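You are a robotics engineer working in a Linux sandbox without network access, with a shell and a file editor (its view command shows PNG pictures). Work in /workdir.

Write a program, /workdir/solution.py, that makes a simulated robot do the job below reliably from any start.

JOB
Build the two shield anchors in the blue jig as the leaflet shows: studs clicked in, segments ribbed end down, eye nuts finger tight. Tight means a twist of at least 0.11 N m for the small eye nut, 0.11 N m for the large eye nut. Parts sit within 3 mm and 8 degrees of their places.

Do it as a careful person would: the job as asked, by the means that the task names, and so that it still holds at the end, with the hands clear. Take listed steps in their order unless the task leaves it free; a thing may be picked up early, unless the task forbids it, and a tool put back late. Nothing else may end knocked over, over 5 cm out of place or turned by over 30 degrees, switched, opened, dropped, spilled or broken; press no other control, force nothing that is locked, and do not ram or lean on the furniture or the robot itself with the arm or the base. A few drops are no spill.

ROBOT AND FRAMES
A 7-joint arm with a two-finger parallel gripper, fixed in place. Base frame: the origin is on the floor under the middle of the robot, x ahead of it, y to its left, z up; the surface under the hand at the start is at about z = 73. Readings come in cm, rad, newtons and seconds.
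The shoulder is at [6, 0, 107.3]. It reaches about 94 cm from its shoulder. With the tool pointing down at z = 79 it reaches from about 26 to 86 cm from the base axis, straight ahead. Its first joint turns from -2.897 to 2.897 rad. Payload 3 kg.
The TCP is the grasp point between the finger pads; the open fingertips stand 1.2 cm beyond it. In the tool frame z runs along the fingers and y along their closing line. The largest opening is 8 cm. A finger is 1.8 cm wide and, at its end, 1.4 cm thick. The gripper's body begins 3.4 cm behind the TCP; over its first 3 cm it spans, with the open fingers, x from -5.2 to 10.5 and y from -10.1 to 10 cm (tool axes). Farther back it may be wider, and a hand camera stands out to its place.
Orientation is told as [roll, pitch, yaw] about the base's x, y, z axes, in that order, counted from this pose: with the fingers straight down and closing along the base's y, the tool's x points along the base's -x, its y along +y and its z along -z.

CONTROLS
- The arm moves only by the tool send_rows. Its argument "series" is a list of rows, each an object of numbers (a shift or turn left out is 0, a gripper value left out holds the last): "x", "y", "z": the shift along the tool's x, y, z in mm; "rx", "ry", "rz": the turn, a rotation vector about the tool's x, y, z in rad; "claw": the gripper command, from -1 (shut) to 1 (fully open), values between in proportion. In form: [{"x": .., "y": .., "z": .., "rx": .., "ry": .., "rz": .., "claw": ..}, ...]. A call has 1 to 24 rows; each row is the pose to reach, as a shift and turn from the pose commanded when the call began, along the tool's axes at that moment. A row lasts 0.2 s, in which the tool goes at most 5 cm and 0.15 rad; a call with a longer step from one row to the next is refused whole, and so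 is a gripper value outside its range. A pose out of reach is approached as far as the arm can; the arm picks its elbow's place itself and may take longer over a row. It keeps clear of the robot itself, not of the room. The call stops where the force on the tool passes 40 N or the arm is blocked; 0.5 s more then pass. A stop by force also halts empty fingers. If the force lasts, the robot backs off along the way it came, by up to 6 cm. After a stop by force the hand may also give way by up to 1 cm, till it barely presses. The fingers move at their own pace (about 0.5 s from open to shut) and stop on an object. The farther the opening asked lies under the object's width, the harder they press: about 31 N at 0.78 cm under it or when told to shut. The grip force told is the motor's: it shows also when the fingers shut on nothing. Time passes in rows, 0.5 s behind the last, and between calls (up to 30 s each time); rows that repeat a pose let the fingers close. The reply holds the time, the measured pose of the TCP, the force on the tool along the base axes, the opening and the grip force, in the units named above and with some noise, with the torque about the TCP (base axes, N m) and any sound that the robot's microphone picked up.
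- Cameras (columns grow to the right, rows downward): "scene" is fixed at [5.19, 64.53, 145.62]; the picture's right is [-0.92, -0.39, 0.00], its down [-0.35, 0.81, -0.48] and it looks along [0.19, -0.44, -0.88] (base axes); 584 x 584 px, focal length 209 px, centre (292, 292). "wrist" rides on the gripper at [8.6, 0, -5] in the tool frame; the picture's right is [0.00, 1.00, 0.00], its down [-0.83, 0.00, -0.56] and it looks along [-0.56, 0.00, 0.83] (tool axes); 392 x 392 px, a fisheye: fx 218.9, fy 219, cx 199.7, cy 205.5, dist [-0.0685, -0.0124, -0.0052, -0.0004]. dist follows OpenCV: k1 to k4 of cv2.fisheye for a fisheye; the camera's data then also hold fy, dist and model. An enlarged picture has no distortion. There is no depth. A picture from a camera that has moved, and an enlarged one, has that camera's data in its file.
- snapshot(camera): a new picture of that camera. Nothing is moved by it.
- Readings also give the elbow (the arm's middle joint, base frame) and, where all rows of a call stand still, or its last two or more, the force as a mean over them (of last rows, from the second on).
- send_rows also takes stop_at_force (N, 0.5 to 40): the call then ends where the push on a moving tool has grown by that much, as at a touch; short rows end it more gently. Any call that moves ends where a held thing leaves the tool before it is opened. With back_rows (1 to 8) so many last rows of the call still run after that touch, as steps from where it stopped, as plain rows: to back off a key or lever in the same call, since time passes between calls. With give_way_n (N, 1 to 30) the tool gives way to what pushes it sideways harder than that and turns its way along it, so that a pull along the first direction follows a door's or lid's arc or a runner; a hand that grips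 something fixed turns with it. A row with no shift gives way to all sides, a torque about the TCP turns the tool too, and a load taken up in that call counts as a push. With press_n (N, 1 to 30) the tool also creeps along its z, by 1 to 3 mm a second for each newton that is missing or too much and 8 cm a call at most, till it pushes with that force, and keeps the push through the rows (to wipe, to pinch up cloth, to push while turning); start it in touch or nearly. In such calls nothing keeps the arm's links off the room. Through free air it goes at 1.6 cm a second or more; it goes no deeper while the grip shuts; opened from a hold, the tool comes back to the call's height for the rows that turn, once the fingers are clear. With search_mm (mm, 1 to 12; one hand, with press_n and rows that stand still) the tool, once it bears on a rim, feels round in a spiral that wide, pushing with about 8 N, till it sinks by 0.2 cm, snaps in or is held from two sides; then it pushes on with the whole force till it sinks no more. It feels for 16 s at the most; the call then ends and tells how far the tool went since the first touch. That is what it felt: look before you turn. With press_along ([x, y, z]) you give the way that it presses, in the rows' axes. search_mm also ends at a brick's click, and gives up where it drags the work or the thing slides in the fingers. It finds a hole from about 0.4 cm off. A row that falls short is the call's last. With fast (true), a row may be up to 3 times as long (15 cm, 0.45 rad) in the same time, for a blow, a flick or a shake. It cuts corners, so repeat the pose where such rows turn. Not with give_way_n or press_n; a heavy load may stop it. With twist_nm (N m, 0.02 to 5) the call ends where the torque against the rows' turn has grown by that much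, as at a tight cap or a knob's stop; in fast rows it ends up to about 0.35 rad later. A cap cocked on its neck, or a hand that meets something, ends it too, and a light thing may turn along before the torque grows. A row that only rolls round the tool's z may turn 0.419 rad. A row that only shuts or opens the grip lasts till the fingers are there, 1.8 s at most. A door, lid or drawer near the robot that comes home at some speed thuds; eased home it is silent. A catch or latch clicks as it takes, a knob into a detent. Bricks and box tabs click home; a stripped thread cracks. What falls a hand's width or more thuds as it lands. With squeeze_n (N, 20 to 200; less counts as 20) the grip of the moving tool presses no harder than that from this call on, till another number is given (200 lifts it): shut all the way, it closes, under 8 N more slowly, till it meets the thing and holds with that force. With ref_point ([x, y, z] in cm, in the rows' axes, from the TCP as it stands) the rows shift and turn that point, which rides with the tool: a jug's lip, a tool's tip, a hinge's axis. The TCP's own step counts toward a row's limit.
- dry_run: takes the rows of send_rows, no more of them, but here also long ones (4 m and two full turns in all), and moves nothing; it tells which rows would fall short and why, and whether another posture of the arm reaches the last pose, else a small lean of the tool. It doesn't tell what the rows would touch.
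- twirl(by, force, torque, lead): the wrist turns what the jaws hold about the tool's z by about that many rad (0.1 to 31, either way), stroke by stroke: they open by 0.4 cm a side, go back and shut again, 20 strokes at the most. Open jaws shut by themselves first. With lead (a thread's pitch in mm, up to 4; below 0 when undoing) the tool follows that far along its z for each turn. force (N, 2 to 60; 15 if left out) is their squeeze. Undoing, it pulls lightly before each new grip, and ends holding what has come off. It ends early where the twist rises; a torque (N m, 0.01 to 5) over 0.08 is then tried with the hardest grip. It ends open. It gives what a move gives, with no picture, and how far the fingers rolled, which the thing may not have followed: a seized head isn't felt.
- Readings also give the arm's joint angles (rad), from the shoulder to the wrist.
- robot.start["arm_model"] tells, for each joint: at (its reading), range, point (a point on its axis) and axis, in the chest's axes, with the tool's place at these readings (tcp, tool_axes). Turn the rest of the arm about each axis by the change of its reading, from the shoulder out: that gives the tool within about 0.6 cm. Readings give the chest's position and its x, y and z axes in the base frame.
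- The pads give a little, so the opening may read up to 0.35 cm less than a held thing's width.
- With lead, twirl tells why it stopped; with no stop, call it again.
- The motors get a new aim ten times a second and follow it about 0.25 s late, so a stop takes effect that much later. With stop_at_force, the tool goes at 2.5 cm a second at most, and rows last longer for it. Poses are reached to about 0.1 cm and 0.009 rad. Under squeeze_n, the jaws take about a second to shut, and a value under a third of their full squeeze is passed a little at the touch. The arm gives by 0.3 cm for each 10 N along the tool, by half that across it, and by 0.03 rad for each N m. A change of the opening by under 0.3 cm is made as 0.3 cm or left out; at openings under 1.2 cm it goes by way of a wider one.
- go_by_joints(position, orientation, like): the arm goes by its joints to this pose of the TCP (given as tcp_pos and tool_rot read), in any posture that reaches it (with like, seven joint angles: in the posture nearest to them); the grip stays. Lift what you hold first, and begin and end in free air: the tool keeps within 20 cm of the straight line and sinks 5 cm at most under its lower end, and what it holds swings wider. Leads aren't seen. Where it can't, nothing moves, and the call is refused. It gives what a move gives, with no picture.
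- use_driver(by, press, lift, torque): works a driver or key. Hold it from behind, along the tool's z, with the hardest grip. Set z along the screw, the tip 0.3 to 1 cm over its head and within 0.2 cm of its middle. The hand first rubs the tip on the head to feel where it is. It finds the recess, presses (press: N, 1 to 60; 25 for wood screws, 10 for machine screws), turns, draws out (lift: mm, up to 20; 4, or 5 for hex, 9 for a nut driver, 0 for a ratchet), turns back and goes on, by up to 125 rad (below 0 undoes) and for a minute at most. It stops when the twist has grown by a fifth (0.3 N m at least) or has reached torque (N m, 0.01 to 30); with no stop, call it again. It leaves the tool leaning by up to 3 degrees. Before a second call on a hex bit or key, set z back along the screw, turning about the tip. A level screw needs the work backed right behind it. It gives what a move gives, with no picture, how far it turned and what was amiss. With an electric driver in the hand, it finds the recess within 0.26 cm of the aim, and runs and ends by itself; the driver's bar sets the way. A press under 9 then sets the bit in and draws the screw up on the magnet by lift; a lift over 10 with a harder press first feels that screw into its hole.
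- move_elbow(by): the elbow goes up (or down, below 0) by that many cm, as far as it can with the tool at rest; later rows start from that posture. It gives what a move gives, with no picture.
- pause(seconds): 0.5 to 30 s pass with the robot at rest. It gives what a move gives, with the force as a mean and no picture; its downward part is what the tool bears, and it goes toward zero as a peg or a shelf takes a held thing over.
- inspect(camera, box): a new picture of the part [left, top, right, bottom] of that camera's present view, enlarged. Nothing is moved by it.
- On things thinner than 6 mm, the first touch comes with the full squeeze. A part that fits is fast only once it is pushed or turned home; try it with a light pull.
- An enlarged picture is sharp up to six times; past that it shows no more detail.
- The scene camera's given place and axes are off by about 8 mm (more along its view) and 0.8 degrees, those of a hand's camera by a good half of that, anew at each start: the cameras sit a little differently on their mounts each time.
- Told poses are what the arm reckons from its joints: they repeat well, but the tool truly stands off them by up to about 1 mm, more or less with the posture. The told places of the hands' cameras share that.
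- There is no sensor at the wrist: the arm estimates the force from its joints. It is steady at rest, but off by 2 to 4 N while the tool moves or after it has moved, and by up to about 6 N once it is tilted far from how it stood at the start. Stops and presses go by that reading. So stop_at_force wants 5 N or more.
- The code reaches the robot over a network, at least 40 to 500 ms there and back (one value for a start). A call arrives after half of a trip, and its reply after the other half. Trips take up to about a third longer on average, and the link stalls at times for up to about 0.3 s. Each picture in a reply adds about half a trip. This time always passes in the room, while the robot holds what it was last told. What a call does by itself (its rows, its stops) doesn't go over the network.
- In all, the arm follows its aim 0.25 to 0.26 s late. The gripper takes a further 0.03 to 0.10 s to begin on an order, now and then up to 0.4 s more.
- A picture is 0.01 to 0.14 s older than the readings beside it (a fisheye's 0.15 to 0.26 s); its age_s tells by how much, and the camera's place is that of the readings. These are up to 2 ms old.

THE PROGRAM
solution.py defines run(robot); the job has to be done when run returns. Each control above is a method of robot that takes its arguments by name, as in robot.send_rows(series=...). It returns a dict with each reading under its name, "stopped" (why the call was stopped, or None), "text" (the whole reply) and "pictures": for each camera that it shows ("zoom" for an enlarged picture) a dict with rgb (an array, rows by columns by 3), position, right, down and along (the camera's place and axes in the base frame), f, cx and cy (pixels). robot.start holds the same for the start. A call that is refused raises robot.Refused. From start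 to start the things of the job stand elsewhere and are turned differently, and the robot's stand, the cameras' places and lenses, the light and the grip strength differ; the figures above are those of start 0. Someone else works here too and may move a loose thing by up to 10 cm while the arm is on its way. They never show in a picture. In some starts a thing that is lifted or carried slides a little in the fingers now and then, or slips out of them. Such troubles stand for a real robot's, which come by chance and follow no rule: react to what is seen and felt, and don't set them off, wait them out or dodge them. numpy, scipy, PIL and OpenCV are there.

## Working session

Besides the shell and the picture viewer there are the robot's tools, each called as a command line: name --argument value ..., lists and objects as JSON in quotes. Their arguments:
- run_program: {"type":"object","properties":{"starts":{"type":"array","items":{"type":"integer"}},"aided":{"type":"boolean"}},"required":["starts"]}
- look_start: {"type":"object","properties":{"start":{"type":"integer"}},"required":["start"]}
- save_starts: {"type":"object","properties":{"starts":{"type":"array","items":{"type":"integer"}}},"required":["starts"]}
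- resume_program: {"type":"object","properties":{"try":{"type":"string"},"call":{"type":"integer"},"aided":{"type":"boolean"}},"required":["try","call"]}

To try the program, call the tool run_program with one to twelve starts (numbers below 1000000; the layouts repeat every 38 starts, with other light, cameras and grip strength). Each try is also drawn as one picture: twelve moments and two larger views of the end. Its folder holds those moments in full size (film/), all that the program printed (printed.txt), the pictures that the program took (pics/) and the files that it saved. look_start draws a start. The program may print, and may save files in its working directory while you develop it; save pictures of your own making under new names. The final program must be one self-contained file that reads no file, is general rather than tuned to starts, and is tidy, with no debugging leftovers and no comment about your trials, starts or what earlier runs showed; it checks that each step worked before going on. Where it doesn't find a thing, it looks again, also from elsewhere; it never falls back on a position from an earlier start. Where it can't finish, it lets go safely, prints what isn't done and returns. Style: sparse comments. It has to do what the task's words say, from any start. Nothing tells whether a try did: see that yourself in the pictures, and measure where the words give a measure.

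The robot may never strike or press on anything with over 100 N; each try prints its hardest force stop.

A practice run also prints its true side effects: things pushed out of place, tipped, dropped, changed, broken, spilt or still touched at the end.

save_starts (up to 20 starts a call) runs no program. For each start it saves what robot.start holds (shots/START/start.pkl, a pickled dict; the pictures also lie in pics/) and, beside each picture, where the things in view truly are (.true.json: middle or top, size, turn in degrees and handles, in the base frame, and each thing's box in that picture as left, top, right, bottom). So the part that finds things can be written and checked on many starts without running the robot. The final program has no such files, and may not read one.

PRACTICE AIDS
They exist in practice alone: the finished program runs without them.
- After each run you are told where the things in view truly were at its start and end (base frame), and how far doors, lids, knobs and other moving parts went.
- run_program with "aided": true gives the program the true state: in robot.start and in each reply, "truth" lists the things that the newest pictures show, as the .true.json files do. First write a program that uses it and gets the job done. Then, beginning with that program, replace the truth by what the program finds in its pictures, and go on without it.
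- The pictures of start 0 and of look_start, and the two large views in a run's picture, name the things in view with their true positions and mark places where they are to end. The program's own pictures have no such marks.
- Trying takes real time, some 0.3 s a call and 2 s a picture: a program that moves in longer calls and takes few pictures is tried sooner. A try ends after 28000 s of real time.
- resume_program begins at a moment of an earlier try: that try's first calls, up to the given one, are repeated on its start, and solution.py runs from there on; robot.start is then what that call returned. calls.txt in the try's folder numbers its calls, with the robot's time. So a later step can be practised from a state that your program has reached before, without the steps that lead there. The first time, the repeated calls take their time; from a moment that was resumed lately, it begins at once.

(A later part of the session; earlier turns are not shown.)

```bash
cd /workdir && cat src/f_find.py src/h_bench.py
```

```text
# ---------------------------------------------------------------- finding things

SURE, SEEN, STILL_THERE = 0.68, 0.54, 0.4


def floor_grid(frame, xs, ys, step):
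    x, y = np.meshgrid(np.arange(*xs, step), np.arange(*ys, step))
    return frame(np.dstack([x, y, 0 * x]))


def best_rectangle(mask, step, half, yaws, allowed):
    """The score, cell and yaw of the rectangle that stands out best in a map."""
    reach = int((norm(half) + 4) / step)
    u, v = np.meshgrid(*[np.arange(-reach, reach + 1) * step] * 2)
    found = []
    for yaw in yaws:
        beyond = np.maximum(np.abs(u * np.cos(yaw) + v * np.sin(yaw)) - half[0],
                            np.abs(v * np.cos(yaw) - u * np.sin(yaw)) - half[1])
        inside, around = beyond < 0, (beyond >= 0) & (beyond < 3)
        scores = cv2.filter2D(np.float32(mask), -1, inside / inside.sum() - around / around.sum()) * allowed
        found.append((scores.max(), np.unravel_index(scores.argmax(), scores.shape), yaw))
    return max(found)


def spot_jig(pictures, kin):
    """The jig's rough pose from its blue plate, with y pointing away from the robot."""
    cells = floor_grid(Pose((TABLE_Z + 1.5) * EZ), (-40, 100), (-90, 90), 0.5)
    found = []
    for picture in pictures:
        rgb = picture.sample(np.float32(picture.rgb), picture.pixels(cells)) + 4
        blue = np.clip(4 * np.log(rgb[..., 2] / rgb[..., 0]) - 1, 0, 1) * picture.shows(cells)
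        score, cell, yaw = best_rectangle(blue, 0.5, (10.5, 3.8), np.arange(36) * 5 * DEG,
                                          np.abs(kin.radius(cells) - 58) < 28)
        if score > 0.15:
            points = cells[blue > min(0.5, blue.max() / 2)]
            points = points[np.all(np.abs(Pose(cells[cell], rot(yaw * EZ)).local(points)) < (18, 7, 1), 1)]
            middle, sides, angle = cv2.minAreaRect(np.float32([cells[cell], *points])[:, :2].copy())
            yaw = (angle + 90 * (sides[0] < sides[1])) * DEG
            yaw += np.pi * (np.sin(kin.bearing(middle) - yaw) < 0)
            found.append(Body(JIG, Pose((*middle, TABLE_Z), rot(yaw * EZ)), score))
    return best_of(found) if found else None


def find_boards(frame, pictures):
    cells = floor_grid(frame, BENCH_X, BENCH_Y, 0.5)
    warmth = np.ma.median(np.ma.array([p.sample(p.tones, p.pixels(cells))[..., 1:].sum(-1) for p in pictures],
                                      mask=[~p.shows(cells) for p in pictures]), axis=0)
    wood = np.clip(4 * (warmth - np.ma.median(warmth)) - 0.5, 0, 1).filled(0)
    boards = []
    for shape, side in zip(BOARDS, (-1, 1)):
        _, cell, yaw = best_rectangle(wood, 0.5, (11.5, 11), np.arange(-45, 45, 3) * DEG,
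                                      frame.local(cells)[..., 0] * side > 0)
        guesses = [Body(shape, Pose(cells[cell], frame.R @ rot((yaw + (quarter + fine) * DEG) * EZ)))
                   for quarter in (0, 90, 180, 270) for fine in (-4, -2, 0, 2, 4)]
        views = [p for p in pictures if p.shows(cells[cell], -100)]
        boards.append(search(guesses, views, grid((2.4, 2.4, 0), 0.3), (1, 1, 0.05, 0.002, 0.002, 0.05), keep=2))
    return boards


def find_leaflet(frame, pictures):
    guesses = [Body(LEAFLET, frame @ Pose((0, 22, 0.7), rot(yaw * DEG * EZ) @ rot(60 * DEG * EX)))
               for yaw in range(-21, 22, 3)]
    return search(guesses, pictures, grid((20, 10, 0), 0.5) @ frame.R.T, (1, 1, 0.2, 0.02, 0.01, 0.05), axes=frame.R)


def find_chest(frame, pictures):
    guess = Body(CHEST, frame @ Pose(CHEST_CORNER))
    return search([guess], pictures, grid((2, 3, 1), 0.25) @ frame.R.T, (1, 1, 0.3, 0.002, 0.002, 0.01))


def home_places(boards, shape):
    """Where a part stands in its holder."""
    places = {"stud": [(7.5, 8, BOARD_TOP)], "washer": [(7, 0, PEG_SHOULDER)],
              "segment": [(x, 8.1 - shape.middle[0], BOARD_TOP) for x in SLOTS_X]}
    return [boards[shape.size].pose @ Pose(p, rot(90 * DEG * EZ)) for p in places.get(shape.kind, [])]


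def resting(shape, R):
    return Pose((*-(R @ shape.middle)[:2], -(shape.points @ R[2]).min()), R)


def rests(shape, oddness):
    """The usual (0), overturned (1) or propped up (2) poses of a part on the ground, its middle over the origin."""
    ways = {"stud": ([], [(0, 0), (92.5, 0)], [(72, 0), (112, 0)]),
            "segment": ([(0, 0)], [(90, 90), (88, -90)], [(66, 90), (66, -90), (114, 90), (114, -90), (90, -50), (90, -130)]),
            "band": ([(0, 0)], [(90, 0), (30, 0)], [(15, 0), (45, 0), (65, 0)]),
            "ferrule": ([(0, 0)], [(180, 0), (90, 0), (30, 0)], [(55, 0), (75, 0), (120, 0), (150, 0)]),
            "washer": ([(0, 0)], [(20, 0)], [(10, 0), (35, 0), (55, 0)]),
            "eye nut": ([(106, 0)], [(0, 0), (122, 0)], [(70, 0), (90, 0), (106, 22), (106, -22), (20, 0)])}
    for tilt, roll in ways[shape.kind][oddness]:
        count = 36 if shape.height > 7.3 and tilt else 20 if tilt or shape.kind not in ROUND else 1
        for turn in spins(count):
            yield resting(shape, turn.R @ rot(tilt * DEG * EX) @ rot(roll * DEG * EZ))


def lay_downs(shape):
    """Sets of poses in which a part can be put down, the handiest first."""
    ways = {"stud": [[0 * EY], [92.5 * EY, -92.5 * EY]], "segment": [[0 * EY], [-90 * EY, 88 * EY]],
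            "eye nut": [[106 * EX, -106 * EX], [0 * EX]], "ferrule": [[0 * EY], [103 * EY, -103 * EY], [180 * EY]]}
    return [[resting(shape, turn.R @ rot(tilt * DEG)) for tilt in tilts for turn in spins(12)]
            for tilts in ways.get(shape.kind, [[0 * EY]])]


def ground(fixed, points):
    """The points moved onto the table, or onto the plate or rack that is there."""
    cells = np.c_[points[:, :2], np.full(len(points), fixed[0].pose.p[2])]
    heights = np.zeros(len(cells))
    for body, height in itertools.product(fixed[:3], (BOARD_TOP, PLATE_TOP, PEG_SHOULDER, RACK_TOP)):
        heights[body.distance(cells + (height - 0.25) * EZ) < 0] = height
    return cells + heights[:, None] * EZ


def levelled(body, fixed):
    """A body that is nearly level, and nearly on the ground, is taken to be quite so."""
    pose = body.pose
    for up in (pose.z, -pose.z, *[pose.R[:, 0]] * (body.shape.kind == "segment")):
        if up[2] > np.cos(6 * DEG):
            pose = pose.turned(turn_onto(up, EZ), body.middle)
    points = pose(body.shape.points)
    gap = np.min(points[:, 2] - ground(fixed, points)[:, 2])
    lift = -gap if abs(gap) < 0.3 else max(fixed[0].pose.p[2] - points[:, 2].min(), 0)
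    return Body(body.shape, pose.shifted(lift * EZ), body.score)


def centred(held, gripped):
    """A body in the tool frame as the fingers square it up when they close on its point gripped."""
    pose = held.pose
    if held.shape.kind in ROUND:
        pose = pose @ Pose(R=rot(np.arctan2(-pose.R[1, 0], pose.R[1, 1]) * EZ))
    if held.shape.kind != "eye nut" or abs(pose.R[1, 0]) < 0.7:
        across = pose.R[:, np.abs(pose.R[1]).argmax()]
        pose = pose.turned(turn_onto(across, across * EY), pose(gripped))
    return Body(held.shape, pose.shifted(-pose(gripped) * EY))


def rest_variants(body):
    """The body, and the ways in which it may be propped up on an edge."""
    if body.shape.kind in ("stud", "segment"):
        if body.pose.z[2] > 0.9:
            return [body.turned(a * DEG * EZ) for a in ((0, -12, 12) if body.shape.kind == "segment" else (0,))]
        across = unit(np.cross(body.pose.z, EZ))
        return [Body(body.shape, body.pose.shifted(abs(tilt) / 25 * EZ)).turned((tilt * across + yaw * EZ) * DEG)
                for tilt in (0, -9, 9, -18, 18) for yaw in (0, -4, 4, -8, 8)]
    tilt = (14 if body.shape.kind == "eye nut" else 22) * DEG
    return [body] + [body.turned(tilt * heading(a)) for a in np.arange(8) * np.pi / 4]


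def lookalikes(body):
    """The body turned in the ways that leave much the same outline."""
    if body.shape.kind == "eye nut":
        eye = body.pose(3.56 * body.shape.unit * EZ)
        return [body.turned(a * DEG * body.pose.R[:, 1], eye) for a in range(-45, 46, 10)]
    if body.shape.kind == "ferrule":
        return [body.turned(np.pi * body.pose.R[:, 0])]
    if body.shape.kind == "segment":
        return [body.turned(np.pi * axis) for axis in body.pose.R.T[:1 if body.pose.z[2] > 0.9 else 3]]
    return []


def rest_spread(body):
    standing = body.shape.kind in ("stud", "segment") and body.pose.z[2] > 0.99
    return (0.4, 0.4, 0.06, 0.012, 0.012, 0.3) if standing else (0.4, 0.4, 0.2, 0.15, 0.15, 0.2)


def busy_places(pictures, cells, limit):
    """Places on the ground where something seems to lie, the plainest first."""
    logs = np.ma.array([np.ma.log(picture.clutter(cells + EZ) + 0.02) for picture in pictures])
    busy = np.ma.exp(logs.mean(0)).filled(0)
    left = busy.copy()
    while left.max() > limit:
        peak = cells[np.unravel_index(left.argmax(), left.shape)]
        centre = cells[(norm(cells - peak) < 5.5) & (left > limit)].mean(0)
        centre = centre if norm(centre - peak) < 3 else peak
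        left[norm(cells - centre) < 4.5] = 0
        yield centre


def sightings(shape, oddness, pictures, cells, count):
    """Rough poses on the ground cells at which the pictures suggest the part."""
    poses = list(rests(shape, oddness))
    votes, seen = np.zeros((len(poses), len(cells))), np.full((len(poses), len(cells)), 20.0)
    for picture in pictures:
        shown = np.flatnonzero(picture.shows(cells, -10))
        if len(shown):
            centre = cells[shown].mean(0)
            for k, pose in enumerate(poses):
                points, tangents = thin(*shape.edges(pose.local(picture.pose.p - centre)), 50)
                more = picture.votes(pose(points) + centre, tangents @ pose.R.T, cells[shown] - centre, 0.2)
                votes[k, shown] += more[0]
                seen[k, shown] += more[1]
    scores = votes / seen
    for _ in range(count * bool(poses)):
        k, cell = np.unravel_index(scores.argmax(), scores.shape)
        yield Body(shape, poses[k].shifted(cells[cell]), scores[k, cell])
        alike = [norm(rotvec(pose.R @ poses[k].R.T)) < 1.6 for pose in poses]
        scores[np.ix_(alike, norm(cells - cells[cell]) < 2)] = 0


def settle(guess, pictures, others):
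    """The best fit near a rough pose, or near one that looks like it."""
    def refine(body):
        spread = rest_spread(body)
        body = search(rest_variants(body), pictures, grid((0.45, 0.45, 3 * spread[2]), 0.15), spread, others, keep=2)
        return best_of([body, fit(body, pictures, spread, others)])

    found = refine(guess)
    rivals = [slide(rival, pictures, grid((0.3, 0.3, 0.3), 0.15), 0.1, others)
              for rival in lookalikes(found) if 0.3 < found.score < 0.75]
    rivals = map(refine, sorted(rivals, key=lambda rival: -rival.score)[:2])
    return max([found, *rivals], key=lambda body: body.score + 0.03 * (body is found))


def looks_right(body, pictures, others, table_warmth):
    colours = [colour for colour in (picture.colour(body, others) for picture in pictures) if colour]
    brightness, warmth = np.mean(colours or [(0, 0)], 0) - (0, table_warmth)
    return {"bronze": warmth > 0.1, "black": brightness < -0.3 and -0.7 < warmth < 0.3,
            "steel": brightness > -0.45 and -0.7 < warmth < 0.3}[body.shape.finish]


def overlap(part, other):
    """Whether a part claims the room of another body."""
    if norm(part.middle - other.middle) > part.shape.reach + other.shape.reach:
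        return False
    if other.shape.kind not in PARTS[0]:
        return np.mean(other.distance(part.points + 0.2 * EZ) < -0.1) > 0.05
    return norm(part.middle - other.middle) < 1 or max(np.mean(part.distance(other.points) < 0.05),
                                                       np.mean(other.distance(part.points) < 0.05)) > 0.1


# ---------------------------------------------------------------- the bench

class Lost(Exception):
    """A part isn't as it should be; carries a message and the place to look at."""


class Stuck(Exception):
    """The job can't go on."""


class Bench:
    """What is known about the things on the table, and the arm's ways among them."""

    def __init__(self, arm):
        self.arm, self.kin = arm, arm.kin
        self.frame = Pose((55, 0, TABLE_Z), rot(-90 * DEG * EZ))
        self.fixed, self.loose, self.built, self.refuted = [], [], [], []
        self.held = None
        self.planned = None, None

    @property
    def bodies(self):
        return self.fixed + self.loose + self.built

    def planner_with(self, parts):
        return Planner(self.kin, self.frame, self.fixed + parts)

    @property
    def planner(self):
        state = [self.frame, *self.bodies]
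        if self.planned[0] != state:
            self.planned = state, self.planner_with(self.loose + self.built)
        return self.planned[1]

    @property
    def load(self):
        points = Hand(self.arm.opening).points
        return np.r_[points, self.held.points[::3]] if self.held else points

    def around(self, point, but=None):
        return [body for body in self.bodies if body is not but and body.shape.kind not in ("leaflet", "chest")
                and norm(body.middle - point) < body.shape.reach + 9]

    def missing(self):
        """How many parts of each shape are unaccounted for."""
        needed = {shape: 3 if kind == "segment" else 1 for parts in PARTS for kind, shape in parts.items()}
        return collections.Counter(needed) - collections.Counter(body.shape for body in self.loose + self.built)

    def rise(self, extra=0):
        arm = self.arm
        for inward in (0, 0.4):
            lack = self.frame.p[2] + SAFE_HEIGHT + extra - arm.aim(self.load)[:, 2].min()
            way = lack * (EZ - inward * heading(self.kin.bearing(arm.aim.p)))
            if lack < 0.5 or arm.move(arm.aim.shifted(way)) or arm.reply["stopped"]:
                return

    def travel(self, goal, q):
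        for extra in (0, 8):
            self.rise(extra)
            postures = self.planner.route(self.arm.q, q, self.load)
            if all(self.leg(start, end, goal if end is q else None) for start, end in zip(postures, postures[1:])):
                return
        raise Stuck(f"the arm was stopped on its way: {self.arm.reply['stopped']}")

    def leg(self, start, end, goal=None):
        self.check_hold()
        change = np.abs(end - start).max()
        if change < 2:
            try:
                arrived = self.arm.swing(goal or self.kin.pose(end), end)
                self.check_hold()
                return arrived
            except self.arm.robot.Refused as refusal:
                if change < 0.3:
                    raise Stuck(f"the arm found no way: {refusal}") from refusal
        return self.leg(start, (start + end) / 2) and self.leg((start + end) / 2, end, goal)

    def go(self, poses):
        """Goes to the first of the poses that is in easy reach."""
        q, strain = self.kin.postures(poses)
        costs = strain + 0.25 * np.arange(len(poses)) + self.planner.palm_costs(poses)
        k = np.where(self.planner.links_clear(q), costs, np.inf).argmin()
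        if np.isfinite(costs[k]):
            self.travel(poses[k], q[k])
        return np.isfinite(costs[k])

    def look_at(self, centre, radius, distance, sides=(-30, 30), lean=0, facing=None):
        """Pictures of a place from some degrees to either side of a bearing, by default that from the robot."""
        facing, pictures = self.kin.bearing(centre) if facing is None else facing, []
        for side in sorted(sides, key=lambda side: heading(facing + side * DEG) @ self.arm.tool.R[:, 0]):
            axes = [tool_axes(facing + (side + turn) * DEG, (lean + more) * DEG)
                    for turn in (0, -25, 25, -50, 50) for more in (0, -12, 12, 22)]
            if self.go([self.arm.viewpoint(centre, distance, R) for R in axes]):
                pictures.append(self.arm.look(centre, radius))
        return pictures

    def check_hold(self):
        if self.held and self.arm.empty:
            raise Lost(f"the {self.held.shape.name} slipped out", self.arm.tool.p)
```

```bash
cd /workdir && cat src/g_plan.py src/i_scout.py
```

```text
# ---------------------------------------------------------------- planning

SAFE_HEIGHT = 16.5
PAD_MIDDLE, PAD_HALF = 0.32, 0.88
BACK_OFF = Pose(-4.5 * EZ)
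DRAG, CARRY, FIT = range(3)

Grasp = collections.namedtuple("Grasp", "pose width slack use cost")
Station = collections.namedtuple("Station", "cost index pose hover q")
Pick = collections.namedtuple("Pick", "cost part station grasp opening squeeze floor low")


class Relief:
    """The heights of all things on the table, widened by each of the margins."""
    CELL = 0.15
    MARGINS = (0.15, 0.3, 0.6, 1.2, 2.4)

    def __init__(self, frame, bodies):
        self.frame = frame @ Pose((-72, -40, 0))
        self.size = np.int32(np.array([144, 100]) / self.CELL)
        heights = np.zeros(self.size.prod(), "f4")
        for body in bodies:
            np.maximum.at(heights, *self.cells(body.points))
        layers = [heights.reshape(self.size)]
        for growth in np.diff([0, *self.MARGINS]):
            reach = round(growth / self.CELL)
            disc = norm(grid((reach, reach), 1)).reshape(2 * reach + 1, -1) < reach + 0.45
            layers.append(cv2.dilate(layers[-1], np.uint8(disc)))
        self.heights = np.reshape(layers[1:], (len(self.MARGINS), -1))

    def cells(self, points):
        local = np.float32(self.frame.local(points))
        cell = np.clip(np.int32(local[..., :2] / self.CELL), 0, self.size - 1)
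        return cell[..., 0] * self.size[1] + cell[..., 1], local[..., 2]

    def depths(self, points):
        """For each margin, how far each point lies under the relief."""
        cells, z = self.cells(points)
        return self.heights[:, cells] - z


@functools.cache
def grasps(shape):
    """Tool poses in the part's frame. Slack is how far the fingers may be raised off an obstacle."""
    found = []

    def add(leans, turns, at, edge, width, slack, cost=0.0, use=FIT, frame=Pose()):
        for lean, turn in itertools.product({s * a * DEG for a in leans for s in (-1, 1)}, turns):
            R = rot(turn * DEG * EZ) @ rot(lean * EY) @ TOOL_DOWN
            pad = np.array([at[0], 0, at[1] + edge * PAD_HALF * (abs(np.cos(lean)) + abs(np.sin(lean)))])
            found.append(Grasp(frame @ Pose(pad - PAD_MIDDLE * R[:, 2], R), width, slack, use,
                               cost + 1.5 * abs(abs(lean) - leans[0] * DEG)))

    leans, level = (0, 8, 15, 22, 30, 38, 45, 60, 75, 90), (90, 75, 105, 60, 120, 45, 135, 30, 150)
    if shape.kind == "stud":
        add(leans, [0], (0, shape.height - 1.9), 0, 2 * shape.rim, 0.5)
        add((90, 75, 60), [0], (0, shape.height - 4.0), 0, 2 * shape.rim, 0.5, 1.2)
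        add(level, [0], (0, 4.5), 0, 2 * shape.rim, 0.5, 1.2, CARRY)
    elif shape.kind == "segment":
        corner, back = shape.rim * heading(SEGMENT_HALF), shape.inner * np.cos(SEGMENT_HALF)
        add(leans[:-1], (0, 180), (corner[0] + 0.2, shape.height - 1.15), 1, 2 * corner[1], 0.3)
        add([90], (0, 180), (corner[0], shape.height - 1.35), 1, 2 * corner[1], 0.75, 1.2)
        for skew in (0, -12, 12):
            add(leans, (90 + skew, 270 + skew), ((back + shape.rim) / 2, shape.height - 2), 1,
                shape.rim - back + abs(skew) / 100, 0.5, 1 + abs(skew) / 6, CARRY)
        for height, cost in ((4.8, 1), (1.7, 1.6), (shape.height - 1.5, 1.6)):
            add(level[:7], (0, 180), (corner[0], height), 0, 2 * corner[1], 0.9, cost, CARRY)
    elif shape.kind == "eye nut":
        u = shape.unit
        add(leans[:5], (0, 180), (0, 6.1 * u - PAD_MIDDLE), 0, 1.6 * u, 0)
        for slant in (0, -12, 12, -24, 24):
            eye = Pose(3.56 * u * EZ, rot(slant * DEG * EY))
            add(level, (90, 270), (0, 0), 0, 7.3 * u, 0.6, abs(slant) / 20, CARRY if slant else FIT, eye)
        for side in (-1, 1):
            collar = Pose(0.8 * u * EZ, rot(side * 90 * DEG * EX))
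            add(leans[:7], (0, 180), (0, 0.9 * u), 1, 1.6 * u, 0.4, 1, CARRY, collar)
        add((*level, 165), (90, 270), (0, u), -1, 2 * shape.rim, 0.5, 3, DRAG if shape.size else CARRY)
    else:
        lowest, slack = (-0.5, 0.7) if shape.kind == "washer" else (0.2, 0.35)
        add(leans, [0], (0, lowest), 1, 2 * shape.rim, slack)
        for aside in (-0.5, 0.5):
            add(leans[:5:2], [0], (aside, lowest), 1, 2 * shape.rim, slack + 0.15, 1.5, CARRY)
        add((180, 165, 150, 135), [0], (0, shape.height - lowest), -1, 2 * shape.rim, slack, 0, CARRY)
    return sorted(found, key=lambda grasp: grasp.cost)


def placed(poses, points):
    return np.array([pose(points) for pose in poses])


class Planner:
    PALM = np.concatenate([box.surface(1.1) for box in Hand.BODY])
    BALL = np.array([-EZ, *[np.cos(a) * heading(k * np.pi / 4) - np.sin(a) * EZ for a in (0, 0.8) for k in range(8)]])
    FINGER_COSTS = np.array([2.0, 0.8, 0.0])
    PALM_COSTS = np.array([0.0, 0.4, 1.2, np.inf])

    def __init__(self, kin, frame, bodies):
        self.kin, self.frame, self.relief = kin, frame, Relief(frame, bodies)

    def palm_costs(self, poses):
        depths = self.relief.depths(placed(poses, self.PALM))[2:].max(-1)
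        return self.PALM_COSTS[np.sum(depths > -0.45, 0)]

    def links_clear(self, q):
        _, R, joints, axes = self.kin.forward(q)
        elbow, wrist, last = joints[:, 3], joints[:, 5], joints[:, 6]
        balls = [(wrist + part * (elbow - wrist), 6.5) for part in (0, 0.15, 0.3, 0.5)]
        balls += [(wrist + side * 7 * axes[:, 5], 5.5) for side in (-1, 1)]
        balls += [(last + along * R[:, :, 2], 5.0) for along in (-3, -7, -11.5)]
        points = np.concatenate([centre[:, None] + radius * self.BALL for centre, radius in balls], 1)
        return self.relief.depths(points)[-1].max(-1) < -1

    def station(self, poses, load, costs=0.0, back_off=False):
        """The cheapest of the tool poses that can be reached straight down from a safe height."""
        costs = costs + self.palm_costs(poses)
        if back_off:
            costs = costs + self.palm_costs([pose @ BACK_OFF for pose in poses])
        indices = np.flatnonzero(np.isfinite(costs))
        if not len(indices):
            return None
        poses = [poses[k] for k in indices]
        q, strain = self.kin.postures(poses)
        hovers = [x.shifted(max(self.frame.p[2] + SAFE_HEIGHT - x(load)[:, 2].min(), 4) * EZ) for x in poses]
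        q_hover, ok = self.kin.solve(hovers, q)
        if back_off:
            ok &= self.kin.solve([pose @ BACK_OFF for pose in poses], q)[1]
        total = np.where(ok & self.links_clear(q), costs[indices] + (strain + self.kin.strain(q_hover)) / 2, np.inf)
        k = total.argmin()
        return Station(total[k], indices[k], poses[k], hovers[k], q_hover[k]) if np.isfinite(total[k]) else None

    def take(self, part, grasp):
        """The best way to come down on the part with this grasp."""
        turns = spins(24 if part.shape.kind in ROUND else 1)
        poses = [part.pose @ turn @ grasp.pose for turn in turns]
        poses = [pose for pose in poses if pose.z[2] < 0.1 and abs(pose.R[2, 1]) < 0.6]
        if not poses:
            return None
        openings = [grasp.width + gap for gap in (2.0, 1.2, 0.8)]
        depths = [self.relief.depths(placed(poses, Hand(opening).points))[:3].max(-1) for opening in openings]
        depths = np.concatenate(depths) + 0.1
        lifts = np.maximum(depths, 0)
        costs = np.where(lifts <= grasp.slack, 2 * lifts + np.tile(self.FINGER_COSTS, 3)[:, None], np.inf)
        choice = costs.argmin(0)
        depths = depths[choice, np.arange(len(poses))]
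        poses = [pose.shifted(max(depth, 0) * EZ) for pose, depth in zip(poses, depths)]
        tilts = [2 * abs(pose.R[2, 1]) for pose in poses]
        station = self.station(poses, Hand(8).points, costs.min(0) + tilts)
        if not station:
            return None
        depth = depths[station.index]
        squeeze = 20 if part.shape.kind == "segment" and part.pose.z[2] > 0.9 else 200
        return Pick(grasp.cost + station.cost, part, station, grasp, openings[choice[station.index] // 3],
                    squeeze, station.pose.p[2] + min(depth, 0), depth > 0.5)

    def put(self, held, seats):
        """The best way to bring a held body, given in the tool frame, to one of the seats."""
        poses = [seat @ held.pose.inv() for seat in seats]
        return self.station(poses, np.r_[held.points, Hand(8).points], back_off=True)

    def plan(self, part, seats=None, use=CARRY, failed=()):
        """The cheapest pick of the part that also serves to bring it to one of the seats."""
        best = None
        for grasp in grasps(part.shape):
            handicap = 0.3 * failed.count(grasp) ** 2
            if grasp.use < use or (best and grasp.cost + handicap >= best.cost):
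                continue
            pick = self.take(part, grasp)
            if pick and (not best or pick.cost + handicap < best.cost):
                put = seats and self.put(Body(part.shape, grasp.pose.inv()), seats)
                cost = pick.cost + handicap + (put.cost if put else np.inf if seats else 0)
                if cost < (best.cost if best else np.inf):
                    best = pick._replace(cost=cost)
        return best

    def drags(self, pick):
        """Level shifts along which the gripped part and the hand stay clear, those toward the robot first."""
        start = pick.station.pose
        load = np.r_[start.local(pick.part.points[::3]), Hand(pick.grasp.width).points]
        shifts = [length * heading(k * np.pi / 8) for k in range(16) for length in (3, 6, 9)]
        for shift in sorted(shifts, key=lambda shift: abs(self.kin.radius(start.p + shift) - 56)):
            way = [start.shifted(part * shift + 0.4 * EZ) for part in np.linspace(0.2, 1, 9)]
            q, strain = self.kin.postures(way)
            if self.relief.depths(placed(way, load))[0].max() < 0 and self.links_clear(q).all():
                if np.isfinite(strain + self.palm_costs(way)).all():
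                    yield shift

    def free_spots(self, count):
        """Level places with much room around them, in easy reach and away from the table's edge."""
        cells = floor_grid(self.frame, (-36, 44), (-22, 22), 1.0)
        own, _, _, nearby, _ = self.relief.depths(cells)
        room = ndimage.distance_transform_edt(np.pad(nearby < np.minimum(own, BOARD_TOP) + 0.2, 1))[1:-1, 1:-1]
        merit = np.minimum(room, 8) - 0.5 * np.maximum(np.abs(self.kin.radius(cells) - 58) - 14, 0)
        merit += 0.4 * np.minimum(self.frame.local(cells)[..., 1] - BENCH_Y[0] - 17, 0)
        cells += own[..., None] * EZ
        for _ in range(count):
            spot = cells[np.unravel_index(merit.argmax(), merit.shape)]
            merit[norm(cells - spot) < 6] = -np.inf
            yield spot

    def intrusion(self, postures, load):
        """How far the hand and its load come into the widest relief on the joints' way."""
        q = np.concatenate([np.linspace(a, b, 20) for a, b in zip(postures, postures[1:])])
        poses = [Pose(p, R) for p, R in zip(*self.kin.forward(q)[:2])]
        depths = self.relief.depths(placed(poses, np.r_[self.PALM, load]))[2:].max(-1)
        allowed = np.maximum(depths[:, [0, -1]].max(1, keepdims=True) + 0.2, -1.5)
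        return max((depths - allowed).max(), 0) + 3 * (not self.links_clear(q).all())

    def route(self, start, goal, load):
        """Postures from start to goal, by way of higher and nearer ones where the direct way isn't clear."""
        routes = [[start, goal]]
        ends = [self.kin.pose(q) for q in routes[0]]
        hub = self.frame((0, -8, 0))
        for rise, inward in ((5, 0.0), (5, 0.15), (10, 0.05), (10, 0.3), (18, 0.3), (18, 0.7)):
            if not self.intrusion(routes[-1], load):
                return routes[-1]
            vias = [end.shifted(rise * EZ + inward * (hub - end.p) * (1, 1, 0)) for end in ends]
            routes.append([start, *self.kin.solve(vias, routes[0])[0], goal])
        return min(routes, key=lambda route: self.intrusion(route, load))


# ---------------------------------------------------------------- looking around

class Scout:
    """Finds the jig, the furniture and the loose parts with the wrist camera."""
    JIG_VIEWS = ((0, -25, 24, 0), (0, 15, 27, 10), (-70, -10, 24, 0), (70, -10, 24, 0), (150, -25, 26, 0),
                 (0, 0, 20, 0))
    TILES = [(x, y, 2) for x in (-33, -9, 15, 39) for y in (-12, 15)]

    def __init__(self, bench):
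        self.bench, self.arm, self.kin = bench, bench.arm, bench.kin
        self.boards, self.warmth = [], 0.0

    def put_eye(self, eye):
        bearing = self.kin.bearing(eye)
        eye = eye + heading(bearing) * (np.clip(self.kin.radius(eye), 35, 62) - self.kin.radius(eye))
        axes = [tool_axes(bearing, lean * DEG) for lean in (-10, 0, 10)]
        return self.bench.go([self.arm.viewpoint(eye - back * heading(bearing), 0, R) for back in (0, 10) for R in axes])

    def spot_jig(self):
        arm = self.arm
        pictures = [Picture(data) for data in arm.robot.start["pictures"].values()]
        for bearing in (0, 45, 90, -45, -90, 0):
            jig = spot_jig(pictures, self.kin)
            if jig:
                axes = [tool_axes(self.kin.bearing(jig.middle), lean * DEG) for lean in (-15, -5, 5)]
                self.bench.go([arm.viewpoint(jig.middle, 40, R) for R in axes])
                jig = spot_jig([arm.look(jig.middle, 17)], self.kin)
                if jig:
                    yield jig
            self.put_eye(self.kin.shoulder + 40 * heading(bearing * DEG) + 12 * EZ)
            pictures = [Picture(arm.robot.snapshot(camera="wrist")["pictures"]["wrist"])]

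    def find_jig(self):
        """Measures the jig, and with it how the camera sits on the hand."""
        arm, bench = self.arm, self.bench
        for jig in self.spot_jig():
            bench.frame, bench.fixed = jig.pose, [jig]
            of_fingers, of_jig = [], []
            for opening in (3, 8):
                arm.grip(opening)
                of_fingers += [(arm.look(arm.tool(side * (opening / 2 + 0.5) * EY), 1.8), arm.opening)
                               for side in (-1, 1)]
            ends = jig.pose([(-7.5, 0, 2.5), (7.5, 0, 2.5)])
            for yaw, lean, distance, above in self.JIG_VIEWS:
                axes = [tool_axes(self.kin.bearing(jig.middle) + yaw * DEG, (lean + more) * DEG) for more in (0, 10, 20)]
                if bench.go([arm.viewpoint(jig.pose(5 * EZ), distance, R, above * DEG) for R in axes]):
                    of_jig += [arm.look(end, 5.5) for end in ends]
            for x in (26, -22):
                if self.put_eye(jig.pose((x, -8, 36))):
                    of_jig += [arm.look(end, 5.5) for end in ends]
            for picture, _ in of_fingers:
                picture.fingers.pose = picture.told @ arm.told_mount.inv()
            mount, jig = calibrate(jig, of_jig, of_fingers)
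            if jig.score > 0.3:
                arm.mount, bench.frame, bench.fixed = mount, jig.pose, [jig]
                return
        raise Stuck("the jig wasn't found")

    def find_furniture(self):
        bench, frame = self.bench, self.bench.frame
        away = np.arctan2(frame.R[1, 1], frame.R[0, 1])
        corner = frame(np.add(CHEST_CORNER, (-6, 7, 0)))
        bench.fixed.append(find_chest(frame, bench.look_at(corner, 14, 42, (33, 55, 77), 19, away)))
        bench.fixed.append(find_leaflet(frame, bench.look_at(frame((-2, 26, 13)), 29, 56, (-22, 0, 22), 20, away)))

    def survey(self, sides, limit):
        """Takes stock of the whole table anew."""
        bench, frame = self.bench, self.bench.frame
        tiles = [picture for tile in self.TILES for picture in bench.look_at(frame(tile), 16, 44, sides)]
        if not self.boards:
            self.warmth = np.median([np.median(tile.tones[..., 1:].sum(-1)) for tile in tiles])
            bench.fixed[1:1] = self.boards = find_boards(frame, tiles)
        bench.loose = []
        self.collect(tiles, floor_grid(frame, BENCH_X, BENCH_Y, 0.5), sides, limit, SEEN)

    def search_near(self, place):
        frame = self.bench.frame
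        x, y, _ = frame.local(place)
        xs, ys = np.clip((x - 17, x + 17), *BENCH_X), np.clip((y - 17, y + 17), *BENCH_Y)
        pictures = self.bench.look_at(frame((x, y, 2)), 17, 44)
        if pictures and min(np.ptp(xs), np.ptp(ys)) > 2:
            self.collect(pictures, floor_grid(frame, xs, ys, 0.5), (-30, 30), 0.5, SURE)

    def complete(self):
        """Surveys the table from changing sides while a part is missing."""
        for sides, limit in (((-30, 30), 0.7), ((-65, 5), 0.4), ((-5, 65), 0.25)):
            if self.bench.missing():
                self.survey(sides, limit)

    def identify(self, site, close_ups, oddness):
        """The missing parts that seem to lie around a place."""
        bench, frame, others = self.bench, self.bench.frame, self.bench.around(site)
        for picture in close_ups:
            picture.blank(others)
        spots = frame.local(site) + grid((5.1, 5.1, 0), 0.3)
        on_table = np.all(spots[:, :2] == np.clip(spots[:, :2], *np.transpose([BENCH_X, BENCH_Y])), 1)
        spots = ground(bench.fixed, frame(spots[on_table]))
        if oddness == 2:
            spots = np.concatenate([spots - drop * EZ for drop in (0, 0.9, 1.8)])
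            spots = spots[spots[:, 2] > frame.p[2] - 0.1]
        guesses = [guess for shape in bench.missing() for guess in sightings(shape, oddness, close_ups, spots, 2)]
        for guess in sorted(guesses, key=lambda guess: -guess.score)[:8]:
            if guess.score > 0.3 and not any(overlap(guess, part) for part in bench.loose if part.score > 0.75):
                body = settle(guess, close_ups, others)
                if not any(overlap(body, other) for other in bench.fixed):
                    yield body

    def collect(self, pictures, cells, sides, limit, least):
        """Looks closely wherever the pictures show something, and takes note of the missing parts among it."""
        bench, known, visited, found = self.bench, list(self.bench.loose), [], []

        def visit(place, within):
            if all(norm(place - site) > within for site, _ in visited):
                visited.append((place, bench.look_at(place, 8, 28, sides)))
            return min(visited, key=lambda view: norm(place - view[0]))[1]

        def note(body, close_ups, bonus):
            support = slide(body, close_ups, grid((0.1, 0.1, 0), 0.1), 0.1, bench.fixed[:3]).score
            doubts = sum(old.shape is body.shape and norm(old.middle - body.middle) < 1 for old in bench.refuted)
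            score = (body.score + support) / 2 - 0.08 * max(doubts - 1, 0)
            if score > SEEN and looks_right(body, close_ups, bench.fixed[:3], self.warmth):
                found.append(Body(body.shape, body.pose, score + bonus))
                choose(SURE)

        def choose(score):
            bench.loose = list(known)
            for body in sorted(found, key=lambda body: -body.score - 0.03 * body.shape.reach):
                if body.score > score and bench.missing()[body.shape]:
                    if not any(overlap(body, other) for other in bench.loose + bench.built):
                        bench.loose.append(levelled(body, bench.fixed))

        def examine(site, close_ups, oddness):
            for body in self.identify(site, close_ups, oddness) if close_ups and bench.missing() else []:
                note(body, close_ups, 0.04 - 0.03 * oddness)

        for home in [Body(shape, pose) for shape in bench.missing() for pose in home_places(self.boards, shape)]:
            if norm(cells - home.pose.p).min() < 3 and (close_ups := visit(home.middle, 5.2)):
                shifts = grid((0.3, 0.3, 0), 0.1)
                note(search([home], close_ups, shifts, rest_spread(home), bench.fixed[:3]), close_ups, 0.12)
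        for picture in pictures:
            picture.blank([*bench.bodies, picture.fingers])
        at_homes = list(visited)
        for site in itertools.islice(busy_places(pictures, cells, limit), 24):
            if bench.missing():
                examine(site, visit(site + 2 * EZ, 0), 0)
        for oddness, views in enumerate((at_homes, visited[len(at_homes):] + at_homes, visited)):
            for site, close_ups in views:
                examine(site, close_ups, oddness)
        choose(least)
```

```bash
cd /workdir && cat src/y.py src/xdev.py src/zres.py t9.py; ls runs | tail -30
```

```text
def pack(bs): return [(b.shape.kind,getattr(b.shape,'size',BOARDS.index(b.shape) if b.shape in BOARDS else None),b.pose.p,b.pose.R,b.score) for b in bs]
def hook(cls,name):
    def deco(f):
        old=getattr(cls,name); setattr(cls,name,lambda *a,**k:f(old,*a,**k))
    return deco
def vs(b):
    T=[t for t in truth_bodies(DEBUG['truth'] or []) if t.shape is b.shape]
    if not T: return ''
    t=min(T,key=lambda t:norm(t.middle-b.middle)); return f"err{(b.middle-t.middle).round(2)} tilt {angle_between(b.pose.z,EZ)/DEG:.0f}/{angle_between(t.pose.z,EZ)/DEG:.0f}"
@hook(Arm,'look')
def _(old,self,c,r):
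    p=old(self,c,r); DEBUG.setdefault('looks',[]).append(dict(n=DEBUG['n'],c=c,r=r,w=self.opening)); p.n=DEBUG['n']; DEBUG['pic']=p; return p
_lr=looks_right
def looks_right(body,pictures,others,w):
    ok=_lr(body,pictures,others,w); c=[c for c in (p.colour(body,others) for p in pictures) if c]; s=''
    if DEBUG['T']:
        tr=min(DEBUG['T'],key=lambda t:norm(t.middle-body.middle)); d=norm(tr.middle-body.middle); s=('TRUE' if tr.shape is body.shape and d<.4 else 'false '+tr.shape.name)+' %.2f'%d
    with open('cands.txt','a') as f: print([p.n for p in pictures],body.shape.name,'%.2f vote %.2f'%(body.score,getattr(body,'vote',0)),(np.mean(c,0)-[0,w]).round(2) if c else '',ok,s,body.middle.round(1),file=f)
    return ok
_settle=settle
def settle(g,*a):
    b=_settle(g,*a); b.vote=g.score; DEBUG['settles']=DEBUG.get('settles',0)+1; return b
_search=search
def search(*a,**k):
    DEBUG['found']=_search(*a,**k); return DEBUG['found']
@hook(Scout,'collect')
def _(old,self,*a):
    b=self.bench; m=b.missing(); old(self,*a); a=self.arm
    if len(m)>11: log('fixed',[(x.shape.kind,b.frame.local(x.pose.p).round(1).tolist(),round(float(x.score),2)) for x in b.fixed[1:]])
    log('collect: missing',[k.name for k in b.missing()],'cpu',round(time.process_time()),'settles',DEBUG.get('settles'),'wrong',[(x.shape.name,round(float(x.score),2)) for x in b.loose if DEBUG['T'] and len(m)>11 and not any(t.shape is x.shape and norm(t.middle-x.middle)<.5 for t in DEBUG['T'])],[(x.shape.name,round(float(x.score),2),x.middle.round(1).tolist(),round(angle_between(x.pose.z,EZ)/DEG)) for x in b.loose if m[x.shape]] if len(m)<4 else '')
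    pickle.dump(dict(truth=a.robot.start.get('truth'),fixed=pack(b.fixed),loose=pack(b.loose),built=pack(b.built),mount=(a.mount.p,a.mount.R),warmth=self.warmth,tm=(a.told_mount.p,a.told_mount.R),looks=DEBUG['looks']),open(f"survey_{DEBUG['n']:04d}.pkl",'wb'))
@hook(Handler,'review')
def _(old,self,part,pictures):
    try: b=old(self,part,pictures); log('  review %.2f %.2f'%(DEBUG['found'].score,b.score),(b.middle-part.middle).round(2),vs(b)); dump('rev',pictures[-1],[b]); return b
    except Lost: log('  review LOST %.2f'%DEBUG['found'].score,vs(part)); dump('lost',pictures[-1],[DEBUG['found']]); raise
@hook(Handler,'seize')
def _(old,self,plan):
    log('pick',plan.part.shape.name,self.bench.frame.local(plan.part.middle).round(1),'cost %.1f open %.1f low %d lean %.0f'%(plan.cost,plan.opening,plan.low,angle_between(plan.station.pose.z,-EZ)/DEG)); r=old(self,plan)
    if not r: log('  REPLAN')
    return r
@hook(Handler,'check_held')
def _(old,self):
    h=self.bench.held; old(self); g=self.bench.held; b=Body(g.shape,DEBUG['pic'].fingers.pose@g.pose,g.score)
    log('  held w%.2f %.2f (wide %.2f)'%(self.arm.opening,g.score*(g is not h),DEBUG['found'].score),(g.middle-h.middle).round(2),(rotvec(g.pose.R@h.pose.R.T)/DEG).round(),vs(b)); dump('held',DEBUG['pic'],[b])
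for nm in('lower','press'):
    @hook(Handler,nm)
    def _(old,self,*a,**k):
        e=self.bench.frame.R.T@(self.arm.tool(self.bench.held.pose.p)-a[0].p); h=old(self,*a,**k); log('  '+old.__name__,'%.2f'%h,'from',e.round(2),'to',(self.bench.frame.R.T@(self.arm.tool(self.bench.held.pose.p)-a[0].p))[:2].round(2),self.arm.force.round(),(self.arm.reply['stopped'] or '')[:50],self.arm.sounds[-1:]); return h
@hook(Builder,'confirm')
def _(old,self,part):
    r=old(self,part); b=DEBUG['found']; log('  confirm',r,'%.2f'%b.score,self.bench.frame.local(b.pose.p).round(2),vs(b)); dump('conf',DEBUG['pic'],[b],self.bench.around(b.middle)); return r
@hook(Builder,'see_nut')
def _(old,self,nut):
    try: return old(self,nut)
    finally: b=DEBUG['found']; log('  nut %.2f'%b.score,self.bench.frame.local(b.pose.p).round(2),vs(b)); dump('nut',DEBUG['pic'],[b])
@hook(Builder,'roll')
def _(old,self,*a,**k):
    q=self.arm.q[6]; r=old(self,*a,**k)
    if 'twist_nm' in k: log('  roll %.2f of %.2f'%(self.arm.q[6]-q,a[0]),'w',self.arm.opening,'M',self.arm.reply['moment'][2],self.arm.force.round(),(self.arm.reply['stopped'] or '')[:50])
    return r
@hook(Builder,'recover')
def _(old,self,loss): log('RECOVER',loss.args[0]); return old(self,loss)
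@hook(Handler,'set_down')
def _(old,self,t): log('  SETDOWN'); return old(self,t)
@hook(Handler,'drag')
def _(old,self,t): log('  DRAG',t); return old(self,t)
@hook(Builder,'sunk')
def _(old,self,t,h):
    r=old(self,t,h); log('  sunk',r,'%.2f'%(self.height_over(t)-h),(self.bench.frame.R.T@self.slant()).round(2)); return r
@hook(Builder,'mount')
def _(old,self,shape):
    b=self.bench; a=self.arm
    pickle.dump(dict(truth=DEBUG['truth'],fixed=pack(b.fixed),loose=pack(b.loose),built=pack(b.built),mount=(a.mount.p,a.mount.R),warmth=self.scout.warmth,tm=(a.told_mount.p,a.told_mount.R),looks=DEBUG.get('looks',[])),open(f"survey_{DEBUG['n']:04d}m.pkl",'wb'))
    return old(self,shape)
_run=run
def run(robot):
    import resource
    t0=time.time(); robot=Dev(robot); DEBUG['T']=truth_bodies(robot.start.get('truth') or []); _run(robot)
    print('real',round(time.time()-t0),'cpu',round(time.process_time()),'MB',resource.getrusage(0).ru_maxrss//1024)

# ---- development harness
import pickle,time,os,sys
np.set_printoptions(precision=3,suppress=True,linewidth=200)
DEBUG={'n':0,'truth':None,'k':0}
def log(*a):
    with open('log.txt','a') as f: print(f"[{DEBUG['n']}]",*a,file=f)
class Dev:
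    def __init__(s,robot):
        s.r=robot; s.start=robot.start; s.Refused=robot.Refused; DEBUG['truth']=robot.start.get('truth')
    def __getattr__(s,name):
        def f(**a):
            DEBUG['n']+=1
            r=getattr(s.r,name)(**a)
            if r.get('truth'): DEBUG['truth']=r['truth']
            if name not in('inspect','snapshot'):
                with open('texts.txt','a') as o:
                    b={k:v for k,v in a.items() if k!='series'}
                    if 'series' in a: b['rows']=len(a['series']); b['last']={k:round(v,3) for k,v in a['series'][-1].items()}
                    print('#',DEBUG['n'],name,b,'\n'+r['text'],file=o)
            return r
        return f
def draw(p,bodies,edges=False,others=(),z=1,text=''):
    im=cv2.resize(p.rgb[...,::-1].copy(),None,fx=z,fy=z,interpolation=cv2.INTER_CUBIC)
    if edges: im[p.gaps.min(0)==0]=(255,0,0)
    for b in bodies:
        P,T=p.outline(b,[o for o in others if o is not b])
        for u in np.round((p.pixels(P[p.shows(P)])+.5)*z-.5).astype(int): im[u[1],u[0]]=(0,255,0)
    im=im[::-1,::-1].copy(); cv2.putText(im,text,(3,14),0,.45,(0,255,255),1); return im
def dump(tag,p,bodies,others=()):
    os.makedirs('d',exist_ok=True); DEBUG['k']+=1
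    cv2.imwrite(f"d/{DEBUG['n']:04d}_{DEBUG['k']:03d}_{tag}.png",draw(p,bodies,others=others,text=f"{DEBUG['n']} {tag} "+' '.join('%.2f'%b.score for b in bodies[:3])))
KINDS={'shield segment':'segment','spring band':'band','shield ferrule':'ferrule','shield washer':'washer','cone stud':'stud','eye nut':'eye nut'}
def truth_bodies(T):
    out=[]
    for t in T:
        sz,_,k=t['name'].partition(' ')
        if k not in KINDS: continue
        s=PARTS[SIZES.index(sz)][KINDS[k]]
        R=rot(t['yaw']*DEG*EZ)@rot(t['tilt']*DEG*EX)
        if s.kind=='segment': R=R@rot(np.pi/2*EZ)
        out.append(Body(s,Pose(np.array(t['centre'])-R@s.middle,R)))
    return out
def brief(r):
    skip=('t:','tcp_pos','tool_rot','wrist_force','moment','gripper_width','grip_force','joint','elbow','chest')
    return f"p{np.array(r['tcp_pos'])} F{np.round(r['wrist_force'],1)} M{np.round(r['moment'],2)} w{r['gripper_width']} g{r['grip_force']} | "+' / '.join(l for l in r['text'].split('\n') if l and not l.startswith(skip))
def restore(robot,name,k=-1):
    import glob
    d=pickle.load(open(sorted(glob.glob(f'/workdir/runs/{name}/survey*.pkl'))[k],'rb'))
    now=robot.start; robot=Dev(robot); robot.start=pickle.load(open(f"/workdir/shots/{int(name.split('start')[1])%38}/start.pkl",'rb'))
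    a=Arm(robot); a.read(now); a.aim=a.tool; a.mount=Pose(*d['mount']); a.told_mount=Pose(*d['tm']); a.looks=100
    S=lambda k,z:{'jig':JIG,'leaflet':LEAFLET,'chest':CHEST}.get(k) or (BOARDS[z] if k=='board' else PARTS[z][k])
    un=lambda L:[Body(S(k,z),Pose(p,R),s) for k,z,p,R,s in L]
    b=Bench(a); b.fixed=un(d['fixed']); b.loose=un(d['loose']); b.built=un(d['built']); b.frame=b.fixed[0].pose
    B=Builder(b); B.scout.boards=b.fixed[1:3]; B.scout.warmth=d.get('warmth',0); DEBUG['T']=[]
    return B,b,a
from t6 import *
def why(b,part,fit=False):
    P=b.planner; C=collections.Counter()
    for g in grasps(part.shape):
        for turn in spins(24 if part.shape.kind in ROUND else 1):
            pose=part.pose@turn@g.pose
            if not(pose.z[2]<.1 and abs(pose.R[2,1])<.6): continue
            d=min(P.relief.depths(pose(Hand(g.width+gap).points))[0].max()+.1 for gap in(2,1.2,.8))
            if d>g.slack: C['finger']+=1; continue
            pose=pose.shifted(max(d,0)*EZ)
            if not np.isfinite(P.palm_costs([pose])[0]): C['palm']+=1; continue
            q,s=b.kin.postures([pose])
            if not np.isfinite(s[0]): C['reach']+=1; continue
            if not P.links_clear(q)[0]: C['links']+=1; continue
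            C['ok' if P.station([pose],Hand(8).points) else 'hover']+=1
    return dict(C)
def top(b,part,s):
    R=b.planner.relief; H=R.heights[0].reshape(R.size); c=np.int32(R.frame.local(part.middle)[:2]/R.CELL); H=np.pad(H,130)[c[0]:c[0]+260,c[1]:c[1]+260].T[::-1]
    im=cv2.applyColorMap(np.uint8(np.clip(np.sqrt(H/22),0,1)*255),cv2.COLORMAP_JET); d=unit(b.frame.R.T@(b.kin.shoulder-part.middle)*[1,1,0])
    cv2.line(im,tuple(np.int32(130+d[:2]*[60,-60]).tolist()),tuple(np.int32(130+d[:2]*[120,-120]).tolist()),(255,255,255)); cv2.putText(im,str(s),(3,14),0,.5,(255,255,255)); return im
if __name__=='__main__':
  ims=[]
  for s in map(int,sys.argv[1:]):
    J,T,kin,fixed=world(s); a=A(); a.kin=kin; b=Bench(a); b.frame=J; b.fixed=fixed; b.loose=T; B=Dry(b); B.out=[]
    B.scout.find_furniture=B.scout.find_jig=B.scout.complete=lambda:0; B.recover=lambda e:(b.loose.append(b.refuted[-1]),(_ for _ in ()).throw(Stuck(e.args[0]))); m=[x.name for x in b.missing()]
    for S in b.missing().elements(): b.loose.append(Body(S,lay_downs(S)[0][0].shifted(next(b.planner.free_spots(1)))))
    try: B.build()
    except Stuck as e:
        p=[x for x in b.loose if x.shape.name in str(e)][0]; print(s,m,p.shape.name,round(angle_between(p.pose.z,EZ)/DEG),why(b,p),flush=True); ims.append(top(b,p,s))
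  show(ims,5)
def bench(name,k=-1):
    R=Run(name,k); a=A(); a.kin=R.kin; b=Bench(a); b.frame=R.J; b.fixed=R.fixed; b.loose=R.loose; b.built=R.built; return R,b
033_start56
033_start60
034_start56
035_start10
035_start13
035_start23
035_start28
035_start3
035_start32
035_start33
035_start45
035_start5
035_start56
035_start60
035_start63
036_start43
036_start51
037_start43
038_start11
038_start12
038_start14
038_start15
038_start17
038_start19
038_start51
038_start54
038_start58
038_start6
038_start9
038_start94
```

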